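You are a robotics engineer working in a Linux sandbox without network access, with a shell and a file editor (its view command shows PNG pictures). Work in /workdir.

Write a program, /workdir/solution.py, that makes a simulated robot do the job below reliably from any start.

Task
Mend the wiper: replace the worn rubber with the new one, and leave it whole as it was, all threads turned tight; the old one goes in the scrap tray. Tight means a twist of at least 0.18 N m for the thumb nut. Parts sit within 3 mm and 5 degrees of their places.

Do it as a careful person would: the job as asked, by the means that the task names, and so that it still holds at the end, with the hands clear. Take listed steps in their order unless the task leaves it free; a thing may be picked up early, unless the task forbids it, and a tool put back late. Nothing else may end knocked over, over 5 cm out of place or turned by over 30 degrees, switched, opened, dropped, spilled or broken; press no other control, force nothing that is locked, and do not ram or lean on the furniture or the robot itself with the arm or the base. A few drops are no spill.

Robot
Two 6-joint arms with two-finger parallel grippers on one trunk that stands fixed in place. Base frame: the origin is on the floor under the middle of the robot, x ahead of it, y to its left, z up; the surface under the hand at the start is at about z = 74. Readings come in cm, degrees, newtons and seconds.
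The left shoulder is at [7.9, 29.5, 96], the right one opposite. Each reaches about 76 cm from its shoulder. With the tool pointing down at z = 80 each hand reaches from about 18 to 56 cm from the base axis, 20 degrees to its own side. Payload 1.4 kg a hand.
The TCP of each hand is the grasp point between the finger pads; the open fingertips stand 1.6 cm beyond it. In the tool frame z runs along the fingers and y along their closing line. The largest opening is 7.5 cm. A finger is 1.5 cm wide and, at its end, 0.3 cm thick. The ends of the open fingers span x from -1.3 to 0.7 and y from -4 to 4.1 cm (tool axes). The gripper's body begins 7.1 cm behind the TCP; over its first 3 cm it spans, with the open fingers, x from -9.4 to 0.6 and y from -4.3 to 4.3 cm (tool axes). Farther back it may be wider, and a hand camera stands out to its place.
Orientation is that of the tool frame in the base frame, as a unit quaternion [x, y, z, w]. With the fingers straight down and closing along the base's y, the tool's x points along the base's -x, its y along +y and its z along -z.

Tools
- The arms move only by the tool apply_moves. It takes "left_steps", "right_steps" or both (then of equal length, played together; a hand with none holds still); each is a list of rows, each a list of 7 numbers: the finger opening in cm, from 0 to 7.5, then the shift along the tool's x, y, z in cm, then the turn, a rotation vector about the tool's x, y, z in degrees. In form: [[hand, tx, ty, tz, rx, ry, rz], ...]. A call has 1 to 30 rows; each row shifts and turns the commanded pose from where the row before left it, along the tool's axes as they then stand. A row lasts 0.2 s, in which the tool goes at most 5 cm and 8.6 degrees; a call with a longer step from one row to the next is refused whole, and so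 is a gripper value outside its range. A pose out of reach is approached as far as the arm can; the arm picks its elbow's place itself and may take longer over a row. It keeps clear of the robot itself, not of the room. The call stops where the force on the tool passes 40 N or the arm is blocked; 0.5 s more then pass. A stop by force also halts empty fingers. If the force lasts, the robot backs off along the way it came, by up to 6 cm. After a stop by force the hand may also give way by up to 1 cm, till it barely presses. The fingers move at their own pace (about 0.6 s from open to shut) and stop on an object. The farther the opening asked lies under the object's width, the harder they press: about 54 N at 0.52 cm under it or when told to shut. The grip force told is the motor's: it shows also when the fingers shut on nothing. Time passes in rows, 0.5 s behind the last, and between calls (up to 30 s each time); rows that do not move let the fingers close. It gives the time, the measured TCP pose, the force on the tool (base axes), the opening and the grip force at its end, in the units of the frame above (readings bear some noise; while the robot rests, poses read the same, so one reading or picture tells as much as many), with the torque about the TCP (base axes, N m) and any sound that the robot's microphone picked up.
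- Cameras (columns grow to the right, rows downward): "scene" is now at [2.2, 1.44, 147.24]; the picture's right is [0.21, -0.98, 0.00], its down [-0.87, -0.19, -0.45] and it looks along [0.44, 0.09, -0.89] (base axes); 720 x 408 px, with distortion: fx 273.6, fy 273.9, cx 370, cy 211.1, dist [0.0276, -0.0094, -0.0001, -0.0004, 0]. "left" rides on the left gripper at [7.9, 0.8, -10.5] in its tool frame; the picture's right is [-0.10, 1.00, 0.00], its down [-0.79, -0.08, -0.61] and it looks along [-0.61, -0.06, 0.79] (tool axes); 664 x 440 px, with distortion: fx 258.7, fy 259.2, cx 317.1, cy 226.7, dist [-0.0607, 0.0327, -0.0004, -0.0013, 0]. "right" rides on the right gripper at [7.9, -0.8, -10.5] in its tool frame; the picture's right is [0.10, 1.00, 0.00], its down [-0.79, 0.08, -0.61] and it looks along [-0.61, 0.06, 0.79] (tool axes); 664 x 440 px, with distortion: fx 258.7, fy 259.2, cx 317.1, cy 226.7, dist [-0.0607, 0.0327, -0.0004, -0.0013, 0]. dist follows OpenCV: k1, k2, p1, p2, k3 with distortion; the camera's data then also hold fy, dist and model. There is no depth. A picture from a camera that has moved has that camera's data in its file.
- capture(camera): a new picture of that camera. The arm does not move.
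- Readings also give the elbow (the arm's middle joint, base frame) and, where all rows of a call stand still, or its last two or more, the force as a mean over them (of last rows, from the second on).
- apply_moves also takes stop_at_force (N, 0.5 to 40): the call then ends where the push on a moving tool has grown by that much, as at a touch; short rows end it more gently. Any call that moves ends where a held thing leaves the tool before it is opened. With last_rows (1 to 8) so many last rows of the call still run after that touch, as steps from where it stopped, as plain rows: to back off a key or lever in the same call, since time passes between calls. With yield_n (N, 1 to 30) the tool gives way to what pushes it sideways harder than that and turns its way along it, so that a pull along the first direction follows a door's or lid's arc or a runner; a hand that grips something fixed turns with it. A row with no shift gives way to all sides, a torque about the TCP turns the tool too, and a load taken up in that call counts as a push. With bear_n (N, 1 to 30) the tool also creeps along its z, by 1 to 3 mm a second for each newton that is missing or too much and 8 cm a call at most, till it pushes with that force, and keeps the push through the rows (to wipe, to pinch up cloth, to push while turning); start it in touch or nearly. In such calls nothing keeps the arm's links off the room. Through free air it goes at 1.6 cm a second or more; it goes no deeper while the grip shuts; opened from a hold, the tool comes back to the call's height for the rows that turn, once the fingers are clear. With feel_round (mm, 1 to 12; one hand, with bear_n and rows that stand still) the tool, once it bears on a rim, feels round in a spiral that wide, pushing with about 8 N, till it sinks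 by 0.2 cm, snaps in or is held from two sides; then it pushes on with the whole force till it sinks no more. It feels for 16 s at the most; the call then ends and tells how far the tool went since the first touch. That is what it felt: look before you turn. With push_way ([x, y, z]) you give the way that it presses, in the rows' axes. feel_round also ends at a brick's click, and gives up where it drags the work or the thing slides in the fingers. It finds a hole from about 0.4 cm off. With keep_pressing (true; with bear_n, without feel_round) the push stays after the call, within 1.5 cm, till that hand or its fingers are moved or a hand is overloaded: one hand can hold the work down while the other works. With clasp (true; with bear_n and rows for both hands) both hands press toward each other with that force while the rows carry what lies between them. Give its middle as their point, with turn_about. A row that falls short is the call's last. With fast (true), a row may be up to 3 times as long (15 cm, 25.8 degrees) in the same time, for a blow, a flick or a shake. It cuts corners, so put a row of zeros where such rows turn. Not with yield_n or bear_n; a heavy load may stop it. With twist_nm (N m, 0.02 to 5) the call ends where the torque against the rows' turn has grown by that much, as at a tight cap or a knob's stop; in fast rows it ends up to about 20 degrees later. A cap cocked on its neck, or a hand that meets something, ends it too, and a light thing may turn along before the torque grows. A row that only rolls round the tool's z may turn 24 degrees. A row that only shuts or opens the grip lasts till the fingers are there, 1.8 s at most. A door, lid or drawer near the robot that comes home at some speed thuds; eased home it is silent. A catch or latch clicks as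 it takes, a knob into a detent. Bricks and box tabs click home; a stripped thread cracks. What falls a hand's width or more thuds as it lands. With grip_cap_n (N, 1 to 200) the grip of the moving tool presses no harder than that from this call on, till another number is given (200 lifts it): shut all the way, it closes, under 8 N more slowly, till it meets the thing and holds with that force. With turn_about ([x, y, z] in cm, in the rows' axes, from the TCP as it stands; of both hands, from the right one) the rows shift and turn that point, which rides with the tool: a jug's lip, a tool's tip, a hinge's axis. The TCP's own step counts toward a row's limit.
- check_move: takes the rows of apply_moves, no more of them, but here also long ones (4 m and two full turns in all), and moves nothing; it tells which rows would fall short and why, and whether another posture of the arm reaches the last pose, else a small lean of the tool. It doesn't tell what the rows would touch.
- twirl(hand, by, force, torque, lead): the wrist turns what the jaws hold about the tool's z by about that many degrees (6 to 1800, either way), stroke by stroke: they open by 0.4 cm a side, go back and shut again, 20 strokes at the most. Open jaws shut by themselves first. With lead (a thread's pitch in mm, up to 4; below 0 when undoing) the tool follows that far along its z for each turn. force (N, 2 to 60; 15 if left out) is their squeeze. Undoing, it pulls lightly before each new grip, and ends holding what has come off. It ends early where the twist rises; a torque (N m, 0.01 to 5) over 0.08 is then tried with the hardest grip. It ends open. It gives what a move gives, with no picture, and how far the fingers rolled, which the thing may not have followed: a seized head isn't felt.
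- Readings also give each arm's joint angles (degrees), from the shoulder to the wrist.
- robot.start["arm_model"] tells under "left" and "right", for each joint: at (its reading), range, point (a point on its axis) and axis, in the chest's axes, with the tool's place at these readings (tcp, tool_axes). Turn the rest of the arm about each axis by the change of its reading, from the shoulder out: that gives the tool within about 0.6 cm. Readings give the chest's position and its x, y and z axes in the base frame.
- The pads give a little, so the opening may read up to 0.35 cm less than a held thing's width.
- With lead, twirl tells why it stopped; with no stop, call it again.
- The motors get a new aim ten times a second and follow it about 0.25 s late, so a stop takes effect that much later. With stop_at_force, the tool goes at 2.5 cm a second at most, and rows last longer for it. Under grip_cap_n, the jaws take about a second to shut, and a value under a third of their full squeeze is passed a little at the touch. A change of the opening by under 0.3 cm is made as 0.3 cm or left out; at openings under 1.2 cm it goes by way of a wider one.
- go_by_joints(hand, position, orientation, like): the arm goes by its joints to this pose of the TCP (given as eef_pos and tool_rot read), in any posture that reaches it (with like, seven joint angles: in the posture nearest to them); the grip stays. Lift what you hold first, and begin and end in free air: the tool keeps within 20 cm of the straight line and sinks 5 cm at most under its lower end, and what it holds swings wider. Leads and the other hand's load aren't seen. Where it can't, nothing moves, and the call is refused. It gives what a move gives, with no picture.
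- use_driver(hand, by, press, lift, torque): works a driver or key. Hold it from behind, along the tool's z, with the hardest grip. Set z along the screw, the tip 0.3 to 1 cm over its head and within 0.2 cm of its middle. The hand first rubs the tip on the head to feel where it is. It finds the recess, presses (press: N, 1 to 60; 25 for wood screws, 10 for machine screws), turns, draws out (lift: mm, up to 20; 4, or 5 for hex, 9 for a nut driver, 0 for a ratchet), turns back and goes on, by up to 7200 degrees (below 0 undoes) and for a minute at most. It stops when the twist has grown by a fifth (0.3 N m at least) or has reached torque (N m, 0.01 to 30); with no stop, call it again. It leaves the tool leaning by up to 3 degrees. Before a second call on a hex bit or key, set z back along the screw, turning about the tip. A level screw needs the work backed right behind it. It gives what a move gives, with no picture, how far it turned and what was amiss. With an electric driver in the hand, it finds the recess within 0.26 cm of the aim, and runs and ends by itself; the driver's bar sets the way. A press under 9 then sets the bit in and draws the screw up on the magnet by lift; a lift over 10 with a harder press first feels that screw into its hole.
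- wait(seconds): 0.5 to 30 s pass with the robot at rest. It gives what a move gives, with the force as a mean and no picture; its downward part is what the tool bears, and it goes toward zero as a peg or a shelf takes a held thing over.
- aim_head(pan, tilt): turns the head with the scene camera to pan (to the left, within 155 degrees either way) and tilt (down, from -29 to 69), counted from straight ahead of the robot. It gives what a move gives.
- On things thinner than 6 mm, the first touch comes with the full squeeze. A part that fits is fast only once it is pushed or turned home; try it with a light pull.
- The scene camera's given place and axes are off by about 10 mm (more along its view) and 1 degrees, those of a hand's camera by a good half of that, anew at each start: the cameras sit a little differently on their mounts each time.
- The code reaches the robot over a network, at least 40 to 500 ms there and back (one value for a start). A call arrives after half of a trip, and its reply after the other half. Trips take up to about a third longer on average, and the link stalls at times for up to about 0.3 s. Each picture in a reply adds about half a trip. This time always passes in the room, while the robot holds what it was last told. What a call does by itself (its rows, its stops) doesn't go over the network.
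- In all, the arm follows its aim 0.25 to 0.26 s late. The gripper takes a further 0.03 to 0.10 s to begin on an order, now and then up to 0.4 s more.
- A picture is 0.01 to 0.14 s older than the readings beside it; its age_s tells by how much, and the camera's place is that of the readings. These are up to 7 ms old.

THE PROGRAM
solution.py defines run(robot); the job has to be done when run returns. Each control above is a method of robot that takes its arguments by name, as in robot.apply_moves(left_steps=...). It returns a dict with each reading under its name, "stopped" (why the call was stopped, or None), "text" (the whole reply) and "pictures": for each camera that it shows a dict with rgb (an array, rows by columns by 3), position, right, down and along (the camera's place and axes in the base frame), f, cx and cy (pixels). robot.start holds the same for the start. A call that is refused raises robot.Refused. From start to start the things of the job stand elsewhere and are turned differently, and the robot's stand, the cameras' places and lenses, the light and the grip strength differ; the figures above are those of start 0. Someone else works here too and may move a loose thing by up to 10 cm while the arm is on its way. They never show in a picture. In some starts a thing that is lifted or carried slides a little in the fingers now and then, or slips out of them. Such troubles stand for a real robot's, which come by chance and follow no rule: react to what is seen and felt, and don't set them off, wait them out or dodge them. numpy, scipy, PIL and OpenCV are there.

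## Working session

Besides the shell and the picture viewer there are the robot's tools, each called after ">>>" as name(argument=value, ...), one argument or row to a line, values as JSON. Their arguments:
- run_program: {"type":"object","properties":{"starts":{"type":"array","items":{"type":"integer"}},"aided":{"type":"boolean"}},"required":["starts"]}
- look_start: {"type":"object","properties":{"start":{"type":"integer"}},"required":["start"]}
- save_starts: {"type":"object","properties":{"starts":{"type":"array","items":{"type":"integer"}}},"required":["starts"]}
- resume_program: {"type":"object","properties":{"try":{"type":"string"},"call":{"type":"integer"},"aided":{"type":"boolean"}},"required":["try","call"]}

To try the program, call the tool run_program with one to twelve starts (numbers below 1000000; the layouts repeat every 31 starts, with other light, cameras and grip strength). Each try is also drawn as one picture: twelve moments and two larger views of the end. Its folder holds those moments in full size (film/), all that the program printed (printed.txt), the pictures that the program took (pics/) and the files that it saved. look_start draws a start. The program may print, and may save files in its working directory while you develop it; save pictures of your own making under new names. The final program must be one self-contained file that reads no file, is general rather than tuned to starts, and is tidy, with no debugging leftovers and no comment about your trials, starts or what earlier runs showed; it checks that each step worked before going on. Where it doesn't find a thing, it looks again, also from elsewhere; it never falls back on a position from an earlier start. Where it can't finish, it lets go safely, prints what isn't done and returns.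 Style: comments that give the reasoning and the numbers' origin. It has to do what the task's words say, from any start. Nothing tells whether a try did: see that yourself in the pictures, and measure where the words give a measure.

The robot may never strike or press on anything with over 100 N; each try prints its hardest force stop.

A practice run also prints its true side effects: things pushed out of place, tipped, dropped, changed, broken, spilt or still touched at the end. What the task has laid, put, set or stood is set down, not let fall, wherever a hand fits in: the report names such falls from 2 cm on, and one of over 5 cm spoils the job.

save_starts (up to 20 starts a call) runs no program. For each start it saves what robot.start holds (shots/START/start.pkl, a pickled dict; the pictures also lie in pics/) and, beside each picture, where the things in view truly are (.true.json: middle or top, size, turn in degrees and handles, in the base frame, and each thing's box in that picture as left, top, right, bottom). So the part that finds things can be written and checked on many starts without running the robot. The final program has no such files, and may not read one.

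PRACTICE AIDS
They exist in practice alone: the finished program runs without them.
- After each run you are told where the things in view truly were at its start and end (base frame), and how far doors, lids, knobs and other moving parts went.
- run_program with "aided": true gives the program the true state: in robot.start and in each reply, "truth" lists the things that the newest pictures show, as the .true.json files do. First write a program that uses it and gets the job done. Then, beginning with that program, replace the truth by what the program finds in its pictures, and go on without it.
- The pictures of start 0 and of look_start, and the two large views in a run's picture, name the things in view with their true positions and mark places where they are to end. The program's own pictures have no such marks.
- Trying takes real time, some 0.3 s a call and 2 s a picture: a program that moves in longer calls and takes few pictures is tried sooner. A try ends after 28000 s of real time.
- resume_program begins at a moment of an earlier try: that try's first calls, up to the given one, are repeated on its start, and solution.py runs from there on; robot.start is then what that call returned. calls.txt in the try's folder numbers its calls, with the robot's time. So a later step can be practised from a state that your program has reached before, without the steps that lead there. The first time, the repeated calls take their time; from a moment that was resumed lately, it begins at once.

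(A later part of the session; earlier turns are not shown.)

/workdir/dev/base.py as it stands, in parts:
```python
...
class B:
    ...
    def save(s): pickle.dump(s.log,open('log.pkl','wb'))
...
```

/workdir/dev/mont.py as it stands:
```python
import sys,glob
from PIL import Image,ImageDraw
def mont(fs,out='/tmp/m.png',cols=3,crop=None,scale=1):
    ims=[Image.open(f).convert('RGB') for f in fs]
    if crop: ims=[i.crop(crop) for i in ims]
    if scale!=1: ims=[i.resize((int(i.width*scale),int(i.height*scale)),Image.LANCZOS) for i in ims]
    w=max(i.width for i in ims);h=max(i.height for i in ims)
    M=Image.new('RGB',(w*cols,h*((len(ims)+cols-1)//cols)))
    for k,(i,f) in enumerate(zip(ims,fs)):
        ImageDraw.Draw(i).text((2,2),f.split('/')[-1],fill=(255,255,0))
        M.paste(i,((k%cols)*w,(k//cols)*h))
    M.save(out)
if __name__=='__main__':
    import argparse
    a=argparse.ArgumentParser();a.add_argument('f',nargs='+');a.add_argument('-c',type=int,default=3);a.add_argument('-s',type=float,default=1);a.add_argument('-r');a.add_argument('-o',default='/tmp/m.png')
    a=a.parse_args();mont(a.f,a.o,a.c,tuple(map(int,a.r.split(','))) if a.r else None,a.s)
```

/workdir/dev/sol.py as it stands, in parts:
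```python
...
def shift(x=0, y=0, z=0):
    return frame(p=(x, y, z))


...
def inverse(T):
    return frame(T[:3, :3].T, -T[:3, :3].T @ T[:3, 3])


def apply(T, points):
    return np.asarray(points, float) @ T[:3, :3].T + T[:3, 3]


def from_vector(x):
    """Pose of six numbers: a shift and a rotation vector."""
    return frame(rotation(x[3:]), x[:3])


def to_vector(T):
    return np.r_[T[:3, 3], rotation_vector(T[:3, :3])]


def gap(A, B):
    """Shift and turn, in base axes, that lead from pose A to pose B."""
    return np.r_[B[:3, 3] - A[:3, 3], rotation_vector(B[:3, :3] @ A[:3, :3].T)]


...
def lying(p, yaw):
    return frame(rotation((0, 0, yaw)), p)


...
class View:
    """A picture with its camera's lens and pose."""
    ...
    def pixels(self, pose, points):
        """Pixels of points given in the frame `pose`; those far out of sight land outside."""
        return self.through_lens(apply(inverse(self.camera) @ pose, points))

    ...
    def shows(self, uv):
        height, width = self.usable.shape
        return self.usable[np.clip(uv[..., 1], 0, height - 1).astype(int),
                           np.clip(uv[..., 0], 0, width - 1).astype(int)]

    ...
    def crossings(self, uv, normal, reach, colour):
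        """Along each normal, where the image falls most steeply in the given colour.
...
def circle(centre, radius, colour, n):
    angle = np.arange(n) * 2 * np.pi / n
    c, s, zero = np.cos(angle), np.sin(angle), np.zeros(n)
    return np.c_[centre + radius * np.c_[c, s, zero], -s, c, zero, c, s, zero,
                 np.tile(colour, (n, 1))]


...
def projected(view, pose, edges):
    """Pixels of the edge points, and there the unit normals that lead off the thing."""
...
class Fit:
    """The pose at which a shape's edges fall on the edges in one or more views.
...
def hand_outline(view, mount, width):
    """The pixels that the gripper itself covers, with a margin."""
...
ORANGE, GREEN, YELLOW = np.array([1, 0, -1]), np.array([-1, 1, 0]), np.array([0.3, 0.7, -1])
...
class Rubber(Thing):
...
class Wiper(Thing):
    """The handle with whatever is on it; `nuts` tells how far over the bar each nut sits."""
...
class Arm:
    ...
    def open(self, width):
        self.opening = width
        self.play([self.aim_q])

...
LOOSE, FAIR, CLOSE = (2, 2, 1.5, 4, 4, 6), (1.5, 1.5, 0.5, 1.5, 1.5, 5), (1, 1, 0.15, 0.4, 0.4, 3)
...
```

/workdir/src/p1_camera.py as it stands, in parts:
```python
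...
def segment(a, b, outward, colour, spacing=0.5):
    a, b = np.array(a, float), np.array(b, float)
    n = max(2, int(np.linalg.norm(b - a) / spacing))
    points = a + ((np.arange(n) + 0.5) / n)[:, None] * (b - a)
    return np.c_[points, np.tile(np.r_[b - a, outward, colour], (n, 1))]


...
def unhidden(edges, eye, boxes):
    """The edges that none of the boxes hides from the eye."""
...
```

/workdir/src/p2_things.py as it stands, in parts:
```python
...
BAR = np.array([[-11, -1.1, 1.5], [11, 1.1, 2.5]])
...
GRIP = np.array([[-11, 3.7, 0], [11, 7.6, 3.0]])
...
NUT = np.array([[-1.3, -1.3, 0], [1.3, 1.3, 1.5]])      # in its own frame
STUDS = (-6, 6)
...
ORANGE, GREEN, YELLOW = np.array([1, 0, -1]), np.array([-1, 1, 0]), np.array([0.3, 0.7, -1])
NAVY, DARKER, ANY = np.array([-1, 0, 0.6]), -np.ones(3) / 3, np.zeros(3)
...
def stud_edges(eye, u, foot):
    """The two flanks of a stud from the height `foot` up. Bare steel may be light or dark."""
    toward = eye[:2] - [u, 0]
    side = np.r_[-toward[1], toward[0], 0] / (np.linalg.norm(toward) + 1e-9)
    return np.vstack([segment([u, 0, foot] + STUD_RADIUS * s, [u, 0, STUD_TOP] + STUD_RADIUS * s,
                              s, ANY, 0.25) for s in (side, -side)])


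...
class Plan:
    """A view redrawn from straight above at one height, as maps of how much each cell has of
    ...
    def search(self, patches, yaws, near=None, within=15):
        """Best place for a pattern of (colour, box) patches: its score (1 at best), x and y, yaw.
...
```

View /tmp/m.png

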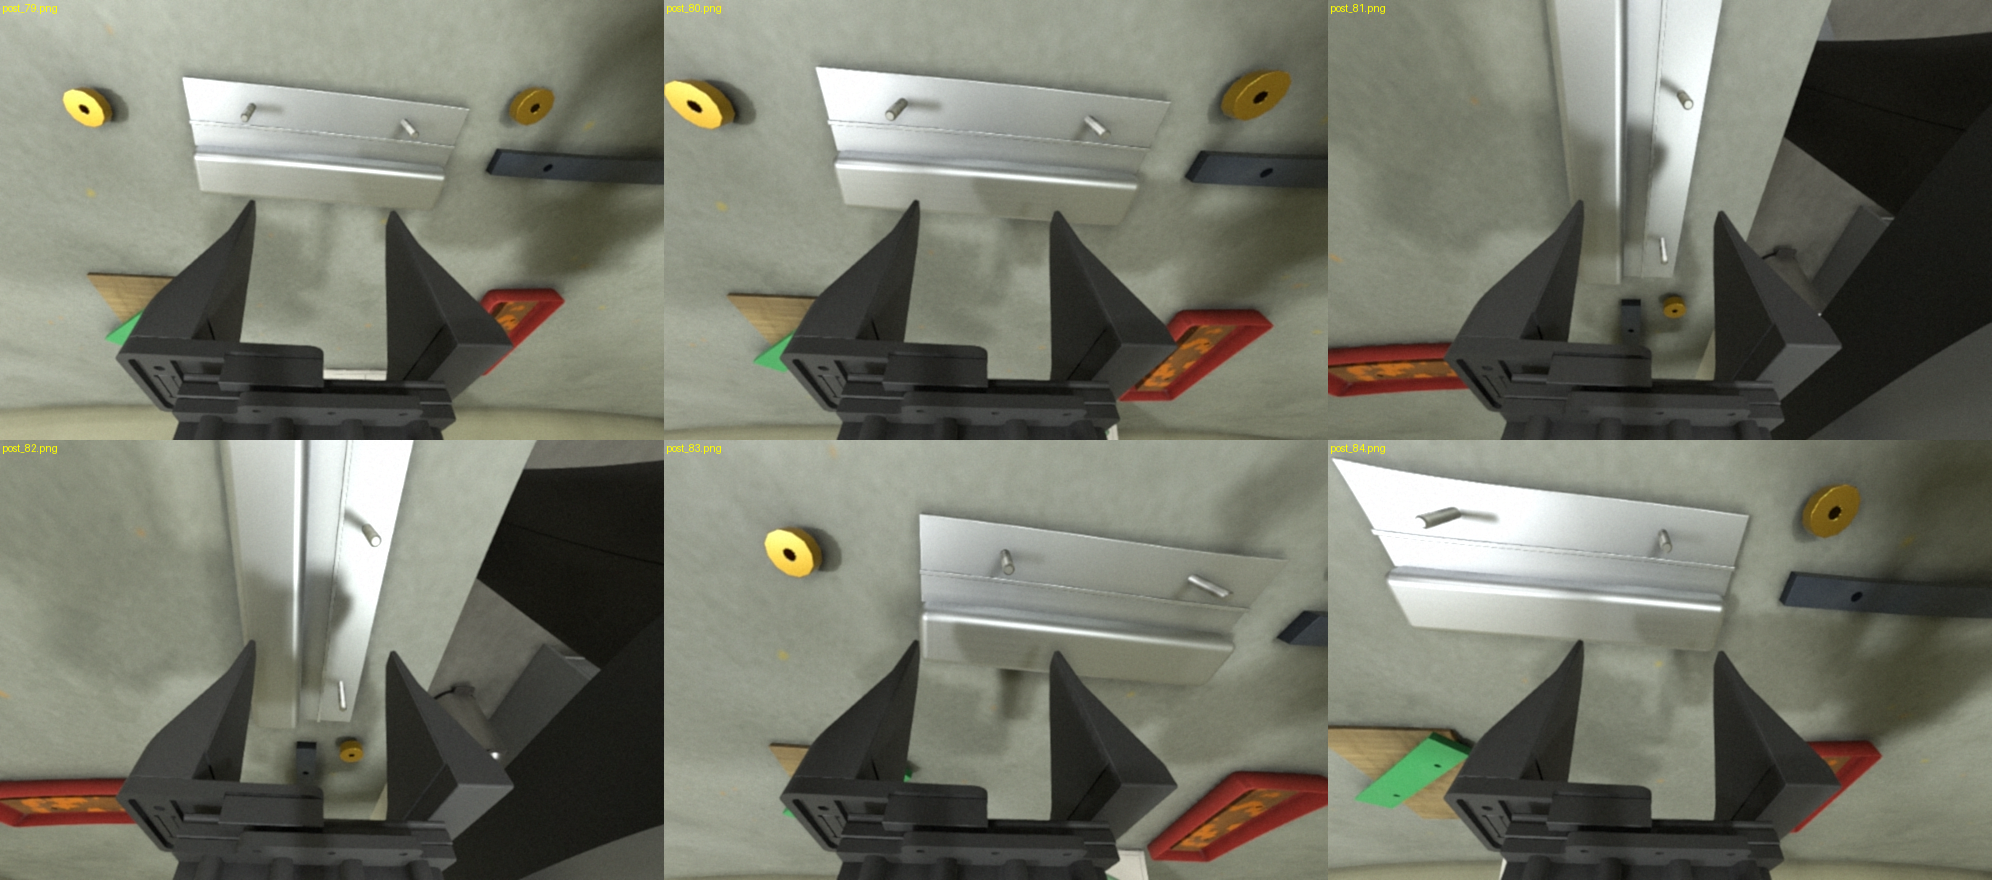

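View /workdir/start0/pics/000_scene.png

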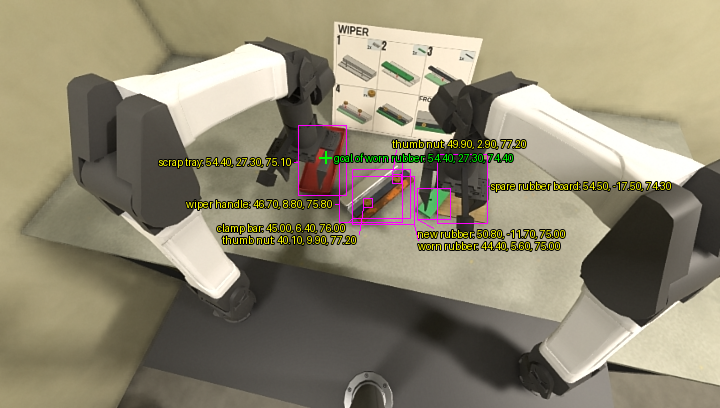

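```bash
cd /workdir; cat runs/036_start29/printed.txt | cut -c1-170 | head -120; cat dev/exp1.py
```

```text
0|0 == 0 find the things
3|3 mount [np.float64(0.98)]
6|7 mount [np.float64(1.0)]
8|9 survey wiper 0.62 [48.5  12.75] -114
8|9 survey scrap tray 0.96 [62.25 32.75] -174
8|9 survey new rubber 0.95 [ 58.   -19.75] 132
8|9 survey board 0.79 [ 62. -18.] -180
8|9 edge 22.0
8|9 == 1 bring the wiper near
10|15 sight wiper [ 1.13 -1.15 -0.18  0.2   1.27 -0.48] 0.89 172
13|18 sight wiper [ 0.05 -0.09  0.2  -0.69 -0.4  -0.03] 0.85 137
16|23 sight wiper [ 0.12  0.31 -0.06  0.83  0.18  0.32] 0.92 159
19|26 sight wiper [ 0.04 -0.11 -0.08  0.3   0.36  0.08] 0.88 170
19|26 cal [-0.    0.05 -0.13 -0.83  0.41 -0.05  0.74 -0.01  0.01  0.16] [0.06 0.13 0.03 0.35 0.14 0.14]
19|26 head error [ 1.87 -1.18  0.  ]
19|26 slide left [ -0.     5.48   3.02  -0.   179.75   9.42]
21|30 sight wiper [-0.12 -0.23 -0.28 -1.23  0.89  0.36] 0.77 89
23|34 sight wiper [-0.24  0.19 -0.48  1.07 -0.01 -0.35] 0.72 68
35|51 took wiper 4.3 [ 0.24 -0.06  0.4  -0.21 -0.45 -0.08]
41|62 sight wiper [ 0.42  0.5   0.79 -0.4   0.1  -0.71] 0.96 128
41|62 slid [-1.13 -1.76 -0.25  0.41 -0.09  2.64]
   T; wiper [34.5, 1.3, 75.8] y-92 t0; new r [60.9, -21.1, 75.0] y-47 t0; spare [64.4, -20.0, 74.3] y-90 t0
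41|62 slide left [ -0.     5.65   2.7    0.   180.     0.  ]
43|64 sight wiper [-0.3  -0.32 -0.73 -2.09  0.81  0.99] 0.72 91
45|68 sight wiper [ 0.28  0.18  0.56  2.25 -0.93 -1.01] 0.68 65
50|76 took wiper 4.18 [-0.06  0.04 -0.06 -0.4   0.36  0.12]
56|86 sight wiper [ 0.18  0.19  0.05 -0.57 -0.31 -0.21] 0.97 129
56|86 slid [-0.59 -1.27 -0.19  0.56  0.31  1.17]
   T; wiper [34.0, 0.9, 75.8] y-91 t0; new r [60.9, -21.1, 75.0] y-47 t0; spare [64.4, -20.0, 74.3] y-90 t0
56|86 == 2 take off the right nut
59|94 sight wiper [-1.21  2.62 -0.26  5.75 -2.21 -1.87] 0.86 130
62|96 sight wiper [ 0.16 -0.66  0.13 -0.55 -0.89 -0.51] 0.97 131
65|101 sight wiper [ 0.17 -0.04 -0.11  0.93 -0.05 -0.16] 0.79 111
68|105 sight wiper [-0.03  0.09 -0.02  0.16 -0.08 -0.04] 0.76 134
71|109 sight wiper [-0.14  0.26  0.05  0.45  0.77  0.16] 0.90 174
74|113 sight wiper [-0.26  0.19  0.06  0.57  0.27  0.07] 0.94 114
77|116 sight wiper [-0.06  0.22 -0.01  0.21  1.36  0.1 ] 0.91 174
80|120 sight wiper [-0.02  0.27 -0.07  0.57 -0.66 -0.1 ] 0.81 120
83|124 sight wiper [ 0.04  0.15  0.02  0.13 -0.41  0.11] 0.77 109
83|124 cal [ 0.    0.74  0.33  4.58  1.39 -2.16 -1.47 -3.23 -0.11  2.09] [0.09 0.16 0.04 0.24 0.74 0.14]
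85|130 sight wiper [ 0.09 -0.01  0.05  0.12  0.08 -0.29] 0.90 107
87|132 sight wiper [-0.01  0.01 -0.04  0.15  0.1   0.01] 0.88 96
93|145 sight wiper [-0.02  0.01 -0.    0.16  0.07 -0.12] 0.87 93
98|158 sight wiper [-0.01  0.01 -0.01  0.07  0.05 -0.28] 0.88 96
103|170 sight wiper [-0.11  0.11  0.01  0.14  0.07  0.4 ] 0.91 99
109|184 sight wiper [ 0.09 -0.04 -0.02  0.08  0.07 -0.43] 0.84 92
114|196 sight wiper [-0.11  0.11  0.03  0.13  0.16  0.08] 0.89 96
119|209 sight wiper [ 0.08 -0.05 -0.    0.01  0.1  -0.15] 0.84 93
125|223 sight wiper [-0.09  0.05 -0.    0.06  0.11  0.09] 0.89 97
131|236 sight wiper [-0.09  0.08  0.06  0.12  0.12  0.13] 0.86 92
137|250 sight wiper [ 0.03 -0.05  0.01 -0.11  0.14 -0.55] 0.86 93
142|263 sight wiper [-0.05  0.09  0.02  0.14  0.14  0.1 ] 0.85 93
146|272 load thumb nut [ 0.06  0.   -0.09  0.64 -0.75  0.  ] 0.36 5
147|272 sight wiper [ 0.02  0.02  0.04  0.01 -0.49  0.42] 0.82 142
   T; wiper [33.8, 1.1, 75.8] y-91 t0; thumb [30.9, 7.2, 77.2] y-91 t0; thumb [30.5, -5.0, 79.4] y-131 t2
151|279 load thumb nut [-0.   -0.06 -0.2   1.82 -1.59  0.02] 0.80 12
152|281 put thumb nut [ 0.    0.12 -0.31  0.16  0.26  0.22]
157|286 sight thumb nut [-0.09 -0.05 -0.24 -0.13  0.06  0.  ] 0.95 20
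   T; wiper [33.8, 1.1, 75.8] y-91 t0; thumb [30.9, 7.2, 77.2] y-91 t0; thumb [31.3, -16.7, 74.7] y97 t0
157|286 == 3 take off the left nut
160|293 sight wiper [ 2.56  0.47  0.28  0.04 -0.37 -0.55] 0.97 147
163|296 sight wiper [-0.13  0.11  0.   -0.21 -0.21  0.23] 1.00 147
166|300 sight wiper [ 0.19  0.01 -0.33  0.55  0.56  0.22] 0.66 86
169|304 sight wiper [ 0.14  0.09  0.23 -0.16 -2.09 -0.09] 0.86 133
172|308 sight wiper [-0.04 -0.09 -0.12 -0.35 -0.02 -0.19] 0.94 176
175|312 sight wiper [ 0.08  0.06 -0.13  0.39 -0.58  0.03] 0.98 108
178|315 sight wiper [ 0.05 -0.12  0.   -0.21  1.01 -0.13] 0.94 174
181|320 sight wiper [ 0.16  0.16  0.56  1.09 -2.12 -0.64] 0.72 107
184|322 sight wiper [ 0.08  0.08  0.39  0.72 -1.59 -0.33] 0.80 124
184|322 cal [-0.    1.11 -0.38 -1.82  0.02  0.46  0.14 -0.35 -0.47  0.7 ] [0.07 0.08 0.21 0.54 1.04 0.28]
186|325 sight wiper [ 0.07  0.13 -0.05 -0.01 -0.05  0.28] 0.67 113
188|327 sight wiper [-0.11 -0.12 -0.04 -0.    0.13 -0.27] 0.69 104
195|342 sight wiper [ 0.01 -0.04 -0.04 -0.01  0.16 -0.01] 0.69 100
201|356 sight wiper [-0.03  0.   -0.04  0.02  0.28 -0.07] 0.72 98
207|370 sight wiper [-0.    0.02 -0.04 -0.01  0.24  0.01] 0.68 95
212|382 sight wiper [ 0.01 -0.01 -0.04 -0.01  0.29  0.12] 0.71 100
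217|394 sight wiper [-0.04  0.01 -0.04  0.01  0.31 -0.05] 0.73 102
222|407 sight wiper [ 0.03  0.05 -0.04 -0.06  0.33  0.15] 0.72 102
227|420 sight wiper [-0.05  0.   -0.05  0.04  0.32 -0.08] 0.74 103
233|433 sight wiper [ 0.02  0.04 -0.03 -0.01  0.28  0.16] 0.71 102
238|446 sight wiper [ 0.   -0.   -0.04 -0.02  0.31  0.02] 0.74 105
243|459 sight wiper [-0.01  0.07 -0.08 -0.17  0.43  0.21] 0.71 101
247|468 load thumb nut [ 0.1   0.02 -0.   -0.26  0.1   0.  ] 0.87 13
248|468 sight wiper [ 0.04 -0.1   0.04 -0.03  0.14 -0.1 ] 0.82 79
   T; wiper [33.8, 1.3, 75.8] y-91 t0; thumb [30.7, 7.5, 79.4] y-135 t2; thumb [31.3, -16.7, 74.7] y97 t0
252|474 load thumb nut [ 0.    0.01 -0.01 -0.22 -0.42 -0.  ] 0.87 13
253|476 put thumb nut [-0.04  0.01 -0.41 -0.03 -0.14  0.26]
258|480 sight thumb nut [ 0.04 -0.15 -0.34  0.04  0.32  0.  ] 1.00 22
   T; wiper [33.8, 1.3, 75.8] y-91 t0; thumb [28.6, 17.0, 74.7] y126 t0; thumb [31.3, -16.7, 74.7] y97 t0
258|480 == 4 take off the clamp bar
260|483 sight wiper [ 0.06 -0.14 -0.22 -0.83 -0.29 -0.28] 0.97 147
262|485 sight wiper [ 0.06  0.34  0.68  1.27 -1.76 -0.04] 0.85 124
264|488 sight wiper [ 0.08  0.1   0.14  0.64 -0.95 -0.17] 0.82 108
268|494 took clamp bar 2.1 [-0.07  0.04  0.08  0.15  0.53  0.17]
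270|496 load clamp bar [ 0.12 -0.04 -0.35  0.33 -1.37 -0.09] 0.84 59
   T; wiper [33.8, 1.3, 75.8] y-91 t0; clamp [30.6, 1.6, 78.1] y-91 t1
274|503 load clamp bar [ 0.09 -0.    0.04 -0.04  0.97 -0.22] 0.72 50
275|504 put clamp bar [-0.15 -0.06 -0.32 -0.01  0.56  0.07]
280|511 sight clamp bar [ 0.04 -0.14 -0.58 -0.   -0.5   0.47] 0.99 131
   T; wiper [33.8, 1.3, 75.8] y-91 t0; clamp [33.4, 27.8, 74.5] y-90 t0
280|511 == 5 put the worn rubber in the tray
282|514 sight scrap tray [ 1.08  0.86 -0.98 -0.26  0.14 -1.52] 0.97 117
284|518 sight wiper [ 0.   -0.33 -0.72 -1.15  2.14  0.42] 0.92 117
   T; wiper [33.8, 1.3, 75.8] y-91 t0
304|546 grasp [ -0.8   -1.     2.49   0.   150.     0.  ]
306|550 sight wiper [-0.18 -0.46 -0.   -0.    0.56 -0.41] 0.92 116
308|552 sight wiper [ 0.01  0.02  0.04 -0.25 -0.33 -0.09] 0.88 112
312|559 took worn rubber 4.2 [ 0.04 -0.04  0.08  0.07  0.2   0.02]
314|562 load worn rubber [-0.05  0.03 -0.22 -0.77 -1.07  0.55] 0.76 77
   T; wiper [33.6, 1.5, 75.8] y-91 t0; worn  [29.5, 1.8, 78.3] y-91 t1
318|571 load worn rubber [-0.12 -0.   -0.07  1.31  1.05 -0.29] 0.45 47
319|572 put worn rubber [-0.2   0.04 -0.05  0.21  0.5  -0.27]
324|578 sight worn rubber [-0.03 -0.03  0.04 -0.15 -0.3  -0.24] 0.64 91
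   T; wiper [33.6, 1.5, 75.8] y-91 t0; worn  [64.0, 32.6, 74.8] y4 t0; scrap [64.5, 32.4, 75.1] y-86 t0; wiper [88.5, 7.5, 87.3] y-90 t0
   T; wiper [33.6, 1.5, 75.8] y-91 t0
344|606 == end 6
from arm3 import *
F_,X_,T0_=pickle.load(open('/workdir/dev/finger2.pkl','rb'))
NB=[(np.array([s-1.3,-1.3,2.5]),np.array([s+1.3,1.3,4])) for s in(-6,6)]
def wedges(eye,nuts=(-6,6)):
    r=box_edges(RUB,eye,ORANGE,top=True);r=r[r[:,1]<-1.3];b=box_edges(BAR,eye,DARK)
    E=np.vstack([r,b]);h=hidden(E[:,:3],eye,BAR)|hidden(E[:,:3],eye,GRIP)
    for n in NB: h|=hidden(E[:,:3],eye,n)
    o=[E[~h]]
    for s in nuts:
        t=ring([s,0,4],1.27,YEL);f=((eye-t[:,:3])*t[:,6:9]).sum(1)<0;o.append(t[f])
        o.append(ring([s,0,4],.3,-YEL,8))
    return np.vstack(o)
def mount(start,h):
    k=20+(h=='right');return twist(X_[k])@T0_[k]
def truth(r,names=('wiper handle','thumb nut','clamp bar','worn rubber')):
    t=r['truth'];t=t['things'] if isinstance(t,dict) else t
    print('   T',*['%s %s y%.0f t%s'%(x['name'][:5],x['centre'],x['yaw'],x['tilt']) for x in t if x['name'] in names],sep='; ')
def see(A,W,edges=wedges,sd=(1,1,1,3,3,3),grid=(-1,0,1)):
    v=A.look();mask=hand_mask(v,A.Tct,A.width);c=W[:3,3]
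    po=lambda x:A.Tct@inv(A.T)@frame(rotm(np.radians(x[3:]))@W[:3,:3],c+x[:3])
    x,i=max((fit(v,po,[dx,dy,0,0,0,0],sd,edges,mask,x0=np.zeros(6)) for dx in grid for dy in grid),key=lambda t:t[1]['share'])
    print('  see',x,'%.2f'%i['share']);A.v=v;A.info=i
    return A.T@inv(A.Tct)@po(x)
def txt(r):
    print('   >',' / '.join(l for l in r['text'].split('\n') if not l.startswith(('left_','right_','chest','head','time'))))
def gbj(A,T):
    r=A.take(A.robot.go_by_joints(hand=A.h,position=T[:3,3].tolist(),orientation=Rot.from_matrix(T[:3,:3]).as_quat().tolist()));A.cmd=T;return r
class Spy:
    def __init__(s,r): s.r=r;s.start=r.start;s.n=0
    def __getattr__(s,k):
        f=getattr(s.r,k)
        def g(**a):
            r=f(**a);s.n+=1
            t=[l for l in r['text'].split('\n') if not l.startswith(('left_','right_','chest','head','time','left joints','right joints'))]
            if k not in('capture','check_move') and any(t): print('   >',s.n,k,' / '.join(t))
            return r
        return g
from mountfit import fit_mount
from scipy.optimize import least_squares
def things(r):
    t=r['truth'];return t['things'] if isinstance(t,dict) else t
def calibrate(A,W,u):
    obs=[]
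    for uu,z,roll,pitch in[(u,9,0,0),(u,7,-100,0),(u,7,-35,0),(u,7,35,0),(u,7,100,0),(0,8,50,-12),(0,8,-50,-12),(u,12,0,10)]:
        p=ap(W,[uu,0,z]);A.move(down(p,A.rolled(p,roll,pitch),pitch));A.relax();Wk=see(A,W,grid=(-1,0,1))
        if A.info['share']>.6: obs.append((A.q,inv(A.T)@Wk,Wk,np.linalg.cholesky(np.linalg.inv(np.linalg.inv(A.info['H'])*4+np.diag([.04,.04,.04,.3,.3,.15])**2)).T))
    def res(x): return np.concatenate([L@gap(shifted(W,np.r_[x[6:9],0,0,x[9]]),A.raw(q+x[:6])@Ttw) for q,Ttw,Wk,L in obs]+[x[:6]/[1,1.5,2,3,3,3],x[8:9]/.5])
    r=least_squares(res,np.zeros(10),loss='soft_l1');x=r.x;A.off=x[:6];A.take(A.r);W=shifted(W,np.r_[x[6:9],0,0,x[9]])
    print('cal',x,np.std([gap(W,A.fk(q)@Ttw) for q,Ttw,_,_ in obs],0));return W
def flat(V): return frame(rz(np.degrees(np.arctan2(V[1,0],V[0,0]))),V[:3,3])
def restore(robot,n):
    st=pickle.load(open('/workdir/shots/%d/start.pkl'%n,'rb'));robot.start=dict(robot.start);robot.start['arm_model']=st['arm_model']
    for k in st: robot.start.setdefault(k,st[k])
def probe(A,tag):
    q=A.qc.copy();a=STICK+.9;o=[]
    for t0,t1 in((0,1),(1,-1),(-1,1)):
        A.play([q+a*t for t in np.linspace(t0,t1,8)[1:]],fast=True);o.append(A.q-q)
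    A.play([q],fast=True);m=(o[0]+o[2])/4+o[1]/2+MID;print(tag,'offset',m,gap(A.fk(q),A.fk(q+m)),'band',a-(o[0]+o[2])/4+o[1]/2)
```

```bash
cd /workdir; cat > dev/draw.py <<'E'
import sys;sys.path.insert(0,'/workdir/dev')
from sol import *
import pickle
from PIL import Image
np.set_printoptions(suppress=True,precision=2,linewidth=200)
def view_of(l):
    v=View(l['pic'],l['camera']);v.usable&=~hand_outline(v,l['mount'],l['width']);return v
def overlay(view,pose,shape,f,s=2,crop=None,reach=2,more=()):
    im=cv2.resize(view.image.astype(np.uint8),None,fx=s,fy=s,interpolation=cv2.INTER_CUBIC)
    for pose,shape in [(pose,shape)]+list(more):
        e=shape((inverse(pose)@view.camera)[:3,3]);e=e[view.shows(view.pixels(pose,e[:,:3]))]
        if not len(e): continue
        uv,n=projected(view,pose,e);off,found=view.crossings(uv,n,reach,e[:,9:])
        for p,o,fd in zip(uv,off,found):
            c=(0,255,0) if fd and abs(o)<.4 else (255,255,0) if fd and abs(o)<.8 else (255,0,0) if fd else (255,0,255)
            cv2.circle(im,tuple(np.round(((p+.5)*s-.5)*8).astype(int)),9,c,-1,cv2.LINE_AA,3)
    im=Image.fromarray(im)
    if crop: im=im.crop([int(c*s) for c in crop])
    im.save(f);return f
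def truth_pose(l,name='wiper handle'):
    t=l['truth'];t=t['things'] if isinstance(t,dict) else t
    return [x for x in t if x['name']==name]
E
python3 - <<'E'
import sys;sys.path.insert(0,'/workdir/dev')
from draw import *
from mont import mont
L=pickle.load(open('runs/036_start29/log.pkl','rb'))
w=Wiper(Rubber("worn rubber", "orange", ORANGE));w.nuts={-6:0}
fs=[]
W=lying((30.6,1.4,74),-90.5)
for l in L:
    if l['n'] in(166,181,184,172):
        v=view_of(l);f=max((Fit([v],w.shape,shift(x,y)@W,FAIR) for x in(-1,0,1) for y in (-1,0,1)),key=lambda f:f.merit)
        print(l['n'],gap(W,f.pose),f.share)
        fs.append(overlay(v,f.pose,w.shape,'/tmp/o%d.png'%l['n'],2.5,(150,0,500,330)))
mont(fs,cols=2)
E
```

```text
166 [ 0.36  0.3  -0.32  0.5   0.25 -1.46] 0.6201550387596899
172 [ 1.03 -0.18 -0.28 -0.34 -0.   -0.74] 0.9411764705882353
181 [ 1.11 -0.1   0.21  0.98 -1.79 -1.64] 0.7248322147651006
184 [ 0.97 -0.18  0.01  0.53 -1.24 -1.26] 0.8
```

View /tmp/m.png

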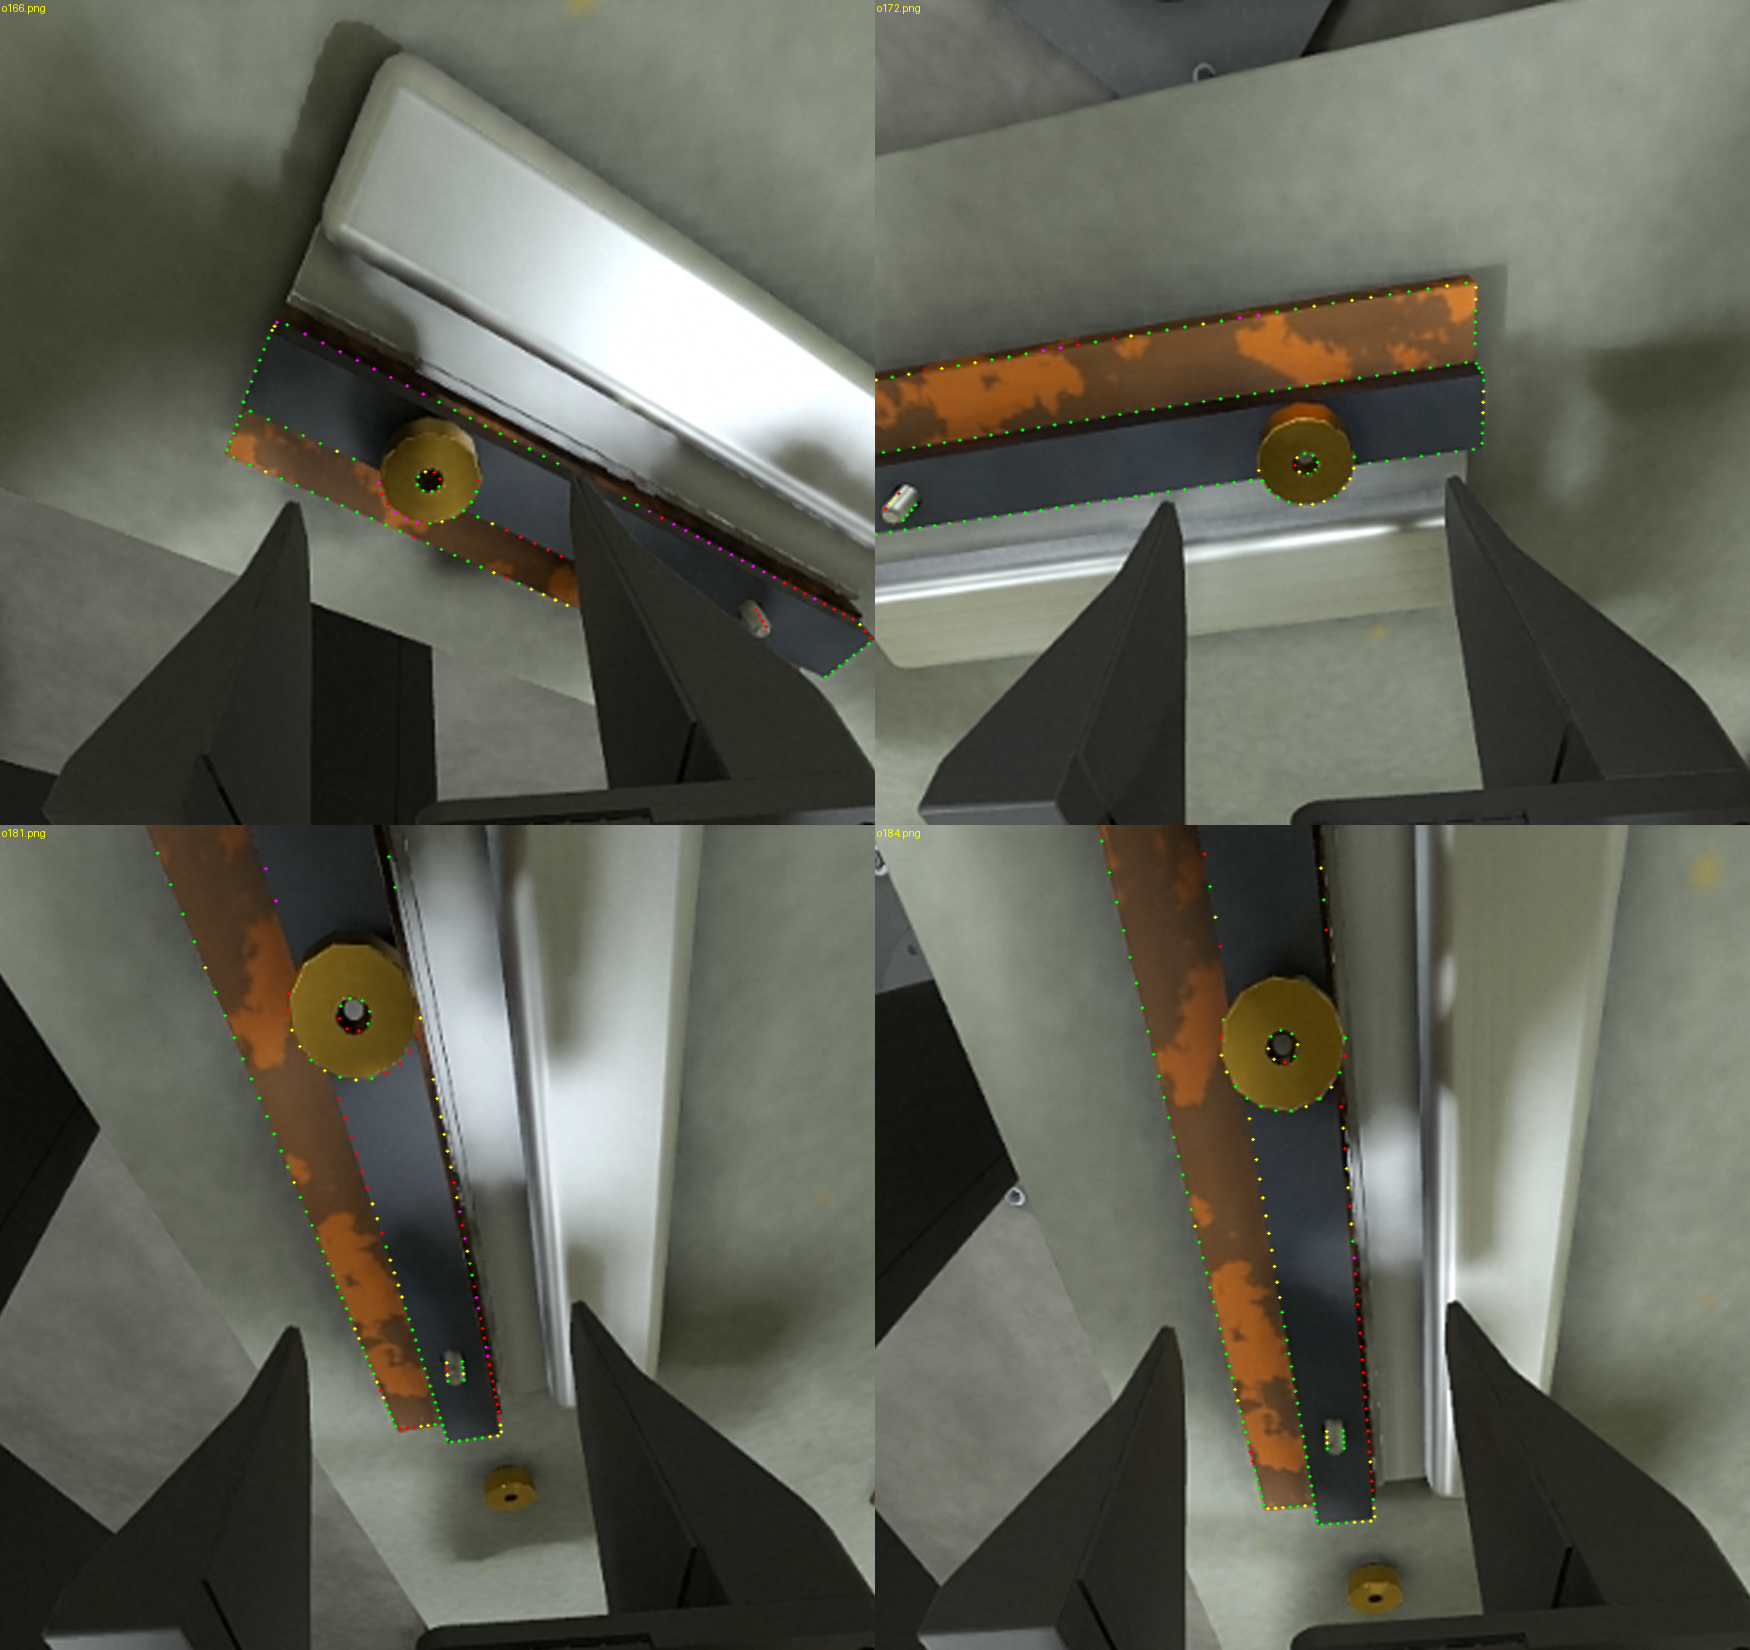

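```bash
cd /workdir; cat > dev/bundle.py <<'E'
from draw import *
def bundle(views,poses,shape,p0,ps,reaches=(3,2,2,1.5,1.5)):
    # shape(eye,p)->list of (name,edges); topology fixed by p at start of iteration
    n=len(views);p=np.array(p0,float);poses=list(poses)
    for reach in reaches:
        rows=[];rhs=[];names=[]
        for k,(v,T) in enumerate(zip(views,poses)):
            eye=(inverse(T)@v.camera)[:3,3]
            parts=shape(eye,p);e=np.vstack([x[1] for x in parts]);nm=sum([[x[0]]*len(x[1]) for x in parts],[])
            keep=np.concatenate([x[2] for x in parts])&v.shows(v.pixels(T,e[:,:3]))
            e=e[keep];nm=np.array(nm)[keep];uv,no=projected(v,T,e);off,found=v.crossings(uv,no,reach,e[:,9:])
            J=np.zeros((len(e),6*n+len(p)))
            for i,d in enumerate(1e-3*np.eye(6)): J[:,6*k+i]=((v.pixels(T@from_vector(d),e[:,:3])-uv)*no).sum(1)/1e-3
            for i,d in enumerate(1e-4*np.eye(len(p))):
                e2=np.vstack([x[1] for x in shape(eye,p+d)])[keep];J[:,6*n+i]=((v.pixels(T,e2[:,:3])-uv)*no).sum(1)/1e-4
            rows.append(J[found]);rhs.append(off[found]);names+=list(nm[found])
        J=np.vstack(rows);r=np.concatenate(rhs);P=np.diag(np.r_[np.tile([1,1,1,.1,.1,.1],n),1/np.array(ps)**2]);x0=np.r_[np.zeros(6*n),p-p0];s=np.zeros(J.shape[1])
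        for _ in range(6):
            w=1/(1+((r-J@s)/.4)**2)/.25;H=J.T@(J*w[:,None])+P;s=np.linalg.solve(H,J.T@(w*r)-P@x0)
        poses=[T@from_vector(s[6*k:6*k+6]) for k,T in enumerate(poses)];p=p+s[6*n:]
    res=r-J@s;names=np.array(names)
    return poses,p,np.sqrt(np.diag(np.linalg.inv(H)))[6*n:],{a:(round(float(np.median(res[names==a])),2),round(float(np.median(np.abs(res[names==a]))),2),int((names==a).sum())) for a in sorted(set(names))}
def vis(e,eye,boxes):
    e2=np.c_[e,np.arange(len(e))];k=unhidden(e2,eye,boxes)[:,-1].astype(int);m=np.zeros(len(e),bool);m[k]=True;return m
def place(e,o):
    T=lying((o[0],o[1],0),o[2]);e=e.copy();e[:,:3]=apply(T,e[:,:3]);return e
def seg(a,b,o,c,n):
    e=segment(a,b,o,c,np.linalg.norm(np.array(b,float)-a)/(n+.5));return e
E
python3 - <<'E'
import sys;sys.path.insert(0,'/workdir/dev')
from bundle import *
L=pickle.load(open('runs/036_start29/log.pkl','rb'))
names='ru rv ryaw bu bv byaw barw barl rubl nutr bore nutz studr'.split()
def mk(nuts):
  def shape(eye,p):
    ru,rv,ry,bu,bv,by,bw,bl,rl,nr,bore,nz,sr=p;o=[];B=[GRIP,BAR]+[NUT+[u,0,2.5] for u in nuts]
    def add(n,e,off=None,B=B):
        m=vis(e,eye,B);o.append((n,place(e,off) if off is not None else e,m))
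    R=(ru,rv,ry);Q=(bu,bv,by)
    add('lip',seg((-11,-3.25,1.5),(11,-3.25,1.5),(0,-1,0),ORANGE,40),R)
    for s in(-1,1):
        add('rend',seg((s*rl,-3.25,1.5),(s*rl,-1.3,1.5),(s,0,0),ORANGE,6),R)
        z=2.5 if s*eye[0]<11 else 1.5
        add('bend',seg((s*bl,-1.1,z),(s*bl,1.1,z),(s,0,0),NAVY,6),Q,[GRIP]+B[2:])
        z=2.5 if s*eye[1]<1.1 else 1.5
        add('bside%d_%s'%(s,z),seg((-11,s*bw,z),(11,s*bw,z),(0,s,0),NAVY,40),Q,[GRIP]+B[2:])
    for u in STUDS:
        if u in nuts:
            rim=circle((u,0,nz),nr,YELLOW,24);o.append(('rim',rim,((eye-circle((u,0,4),1.27,YELLOW,24)[:,:3])*rim[:,6:9]).sum(1)<0))
            add('bore',circle((u,0,nz),bore,-YELLOW,8),None,[])
        else:
            e=stud_edges(eye,u,2.5);e[:,:3]+=e[:,6:9]*(sr-.27);add('stud',e,None,[])
    return o
  return shape
p0=np.array([0,0,0,0,0,0,1.1,11,11,1.27,.3,4,.27]);ps=[.2,.2,2,.2,.2,2,.05,.05,.05,.1,.1,.1,.1]
for lo,hi,nuts in((10,19,(-6,6)),(59,83,(-6,6)),(160,184,(-6,))):
    w=Wiper(Rubber("worn rubber", "orange", ORANGE));w.nuts={u:0 for u in nuts}
    ls=[l for l in L if lo<=l['n']<=hi];V=[view_of(l) for l in ls];P=[]
    for v in V:
        sc,pl,yaw=Plan(v,2).search(w.patches,range(-180,180,3));P.append(Fit([v],w.shape,lying((*pl,74),yaw),LOOSE).pose)
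    P2,p,sd,res=bundle(V,P,mk(nuts),p0,ps)
    print(' '.join('%s %.3f(%.3f)'%t for t in zip(names,p,sd)));print(res)
    for a,b in zip(P,P2): print(to_vector(inverse(a)@b))
E
```

```text
ru -0.013(0.028) rv 0.066(0.022) ryaw 0.218(0.104) bu -0.013(0.028) bv 0.041(0.031) byaw 0.062(0.075) barw 1.092(0.004) barl 10.985(0.025) rubl 10.968(0.026) nutr 1.261(0.007) bore 0.312(0.006) nutz 3.998(0.044) studr 0.270(0.100)
{np.str_('bend'): (0.03, 0.06, 36), np.str_('bore'): (-0.0, 0.14, 50), np.str_('bside-1_1.5'): (-0.01, 0.13, 138), np.str_('bside1_2.5'): (0.0, 0.1, 103), np.str_('lip'): (0.0, 0.29, 114), np.str_('rend'): (0.01, 0.1, 35), np.str_('rim'): (-0.0, 0.15, 73)}
[ 0.   -0.1   0.04 -1.11 -0.21 -0.2 ]
[-0.53  0.07  0.61  6.79 -0.84 -0.2 ]
[ 0.02 -0.11  0.06 -1.3  -0.25 -0.12]
[-0.   -0.09  0.04 -0.96 -0.22 -0.2 ]
ru 0.020(0.017) rv 0.029(0.008) ryaw -0.008(0.049) bu 0.043(0.015) bv -0.030(0.006) byaw 0.001(0.040) barw 1.072(0.003) barl 10.954(0.013) rubl 10.976(0.014) nutr 1.263(0.004) bore 0.300(0.003) nutz 3.922(0.013) studr 0.270(0.100)
{np.str_('bend'): (-0.02, 0.13, 69), np.str_('bore'): (-0.07, 0.25, 136), np.str_('bside-1_1.5'): (-0.02, 0.11, 123), np.str_('bside-1_2.5'): (0.0, 0.15, 117), np.str_('bside1_1.5'): (-0.15, 0.26, 96), np.str_('bside1_2.5'): (0.07, 0.16, 122), np.str_('lip'): (-0.01, 0.15, 277), np.str_('rend'): (0.04, 0.16, 69), np.str_('rim'): (-0.01, 0.2, 203)}
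[ 0.02 -0.01  0.12 -0.18 -0.21  0.03]
[ 0.   -0.01  0.12 -0.41 -0.21 -0.03]
[-0.02  0.06  0.08 -0.54 -0.11  0.11]
[ 0.    0.01  0.09 -0.19 -0.14  0.05]
[-0.01 -0.02  0.08 -0.15 -0.03  0.03]
[-0.03 -0.03  0.19  0.19  0.6   0.09]
[ 0.01 -0.01  0.1   0.96  0.46  0.24]
[ 0.08  0.1   0.23  0.07 -0.64  0.35]
[ 0.01  0.03  0.12  0.05 -0.26  0.1 ]
ru 0.032(0.027) rv 0.030(0.010) ryaw 0.026(0.067) bu 0.011(0.024) bv -0.018(0.008) byaw 0.069(0.058) barw 1.091(0.003) barl 10.976(0.017) rubl 10.984(0.019) nutr 1.234(0.007) bore 0.317(0.004) nutz 3.957(0.021) studr 0.297(0.007)
{np.str_('bend'): (-0.03, 0.14, 61), np.str_('bore'): (0.02, 0.16, 65), np.str_('bside-1_1.5'): (-0.07, 0.11, 159), np.str_('bside-1_2.5'): (0.14, 0.19, 105), np.str_('bside1_1.5'): (0.26, 0.35, 32), np.str_('bside1_2.5'): (-0.04, 0.12, 189), np.str_('lip'): (0.01, 0.14, 299), np.str_('rend'): (0.03, 0.16, 63), np.str_('rim'): (0.04, 0.25, 104), np.str_('stud'): (0.02, 0.19, 44)}
[-0.02  0.06  0.57  4.83 -0.1  -0.07]
[-0.06 -0.03  0.17 -0.14  0.7   0.02]
[-0.04  0.03  0.11  0.13  0.42 -0.39]
[-0.12  0.02  0.25  0.25  0.24 -0.05]
[-0.02 -0.03  0.11  0.41  0.53  0.14]
[ 0.09 -0.03  0.25  0.53 -0.34 -0.14]
[-0.    0.01  0.06  1.05  0.25  0.06]
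[-0.05  0.03  0.13  0.29  0.33 -0.04]
[-0.07  0.03  0.21  0.39  0.6  -0.1 ]
```

```bash
cd /workdir; python3 - <<'E'
import sys;sys.path.insert(0,'/workdir/dev')
from draw import *
from mont import mont
L=pickle.load(open('runs/036_start29/log.pkl','rb'))
w=Wiper(Rubber("worn rubber", "orange", ORANGE));w.nuts={};w.bar=False
pre=[l for l in L if l['stage']=='pre' and l['arm']=='right'];post=[l for l in L if l['stage']=='post' and l['arm']=='right']
fs=[]
for k,(a,b) in enumerate(zip(pre,post)):
    v=view_of(a);sc,pl,yaw=Plan(v,1.5).search(w.patches,range(-120,-60,3));w.rubber=Rubber("worn rubber", "orange", ORANGE)
    f=Fit([v],w.shape,lying((*pl,73.89),yaw),(1,1,.15,.4,.4,3));print(k,to_vector(f.pose),f.share)
    w.rubber=None;v=view_of(b)
    g=max((Fit([v],w.shape,shift(x,y)@f.pose,(1,1,.15,.4,.4,3),(4,3,2,2,1.5)) for x in(-.3,0,.3) for y in (-.3,0,.3)),key=lambda f:f.merit);print('   ',gap(f.pose,g.pose),g.share,g.count)
    w.rubber=Rubber("worn rubber", "orange", ORANGE)
    w0=Wiper(None);w0.nuts={}
    if k in(2,3,4,5): fs.append(overlay(v,g.pose,w0.shape,'/tmp/o%d.png'%k,3,(200,0,480,300)))
mont(fs,cols=2)
E
```

```text
0 [ 28.73   1.02  73.96   0.59   0.43 -91.63] 0.92
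    [-0.39  0.35 -0.09 -0.64  0.02  0.18] 0.8467741935483871 105
1 [ 28.74   0.99  73.99  -0.02   0.57 -91.66] 0.9
    [-0.28  0.18 -0.12  0.15  0.45  0.04] 0.782258064516129 97
2 [ 28.76   0.88  74.    -0.08  -0.07 -91.69] 0.9307692307692308
    [-0.29  0.19  0.06 -0.41  0.57  0.1 ] 0.9906542056074766 106
3 [ 28.74   0.91  73.98  -0.25  -0.16 -91.42] 0.925
    [-0.24  0.25  0.09 -0.33  0.47 -0.05] 0.9716981132075472 103
4 [ 28.71   0.91  73.98  -0.02   0.43 -91.65] 0.8466666666666667
    [-0.32  0.04  0.    0.78  0.22  0.1 ] 0.8387096774193549 104
5 [ 28.69   1.14  73.98   0.12   0.23 -91.68] 0.8782608695652174
    [-0.3   0.19 -0.03 -0.16  0.36  0.14] 0.8790322580645161 109
```

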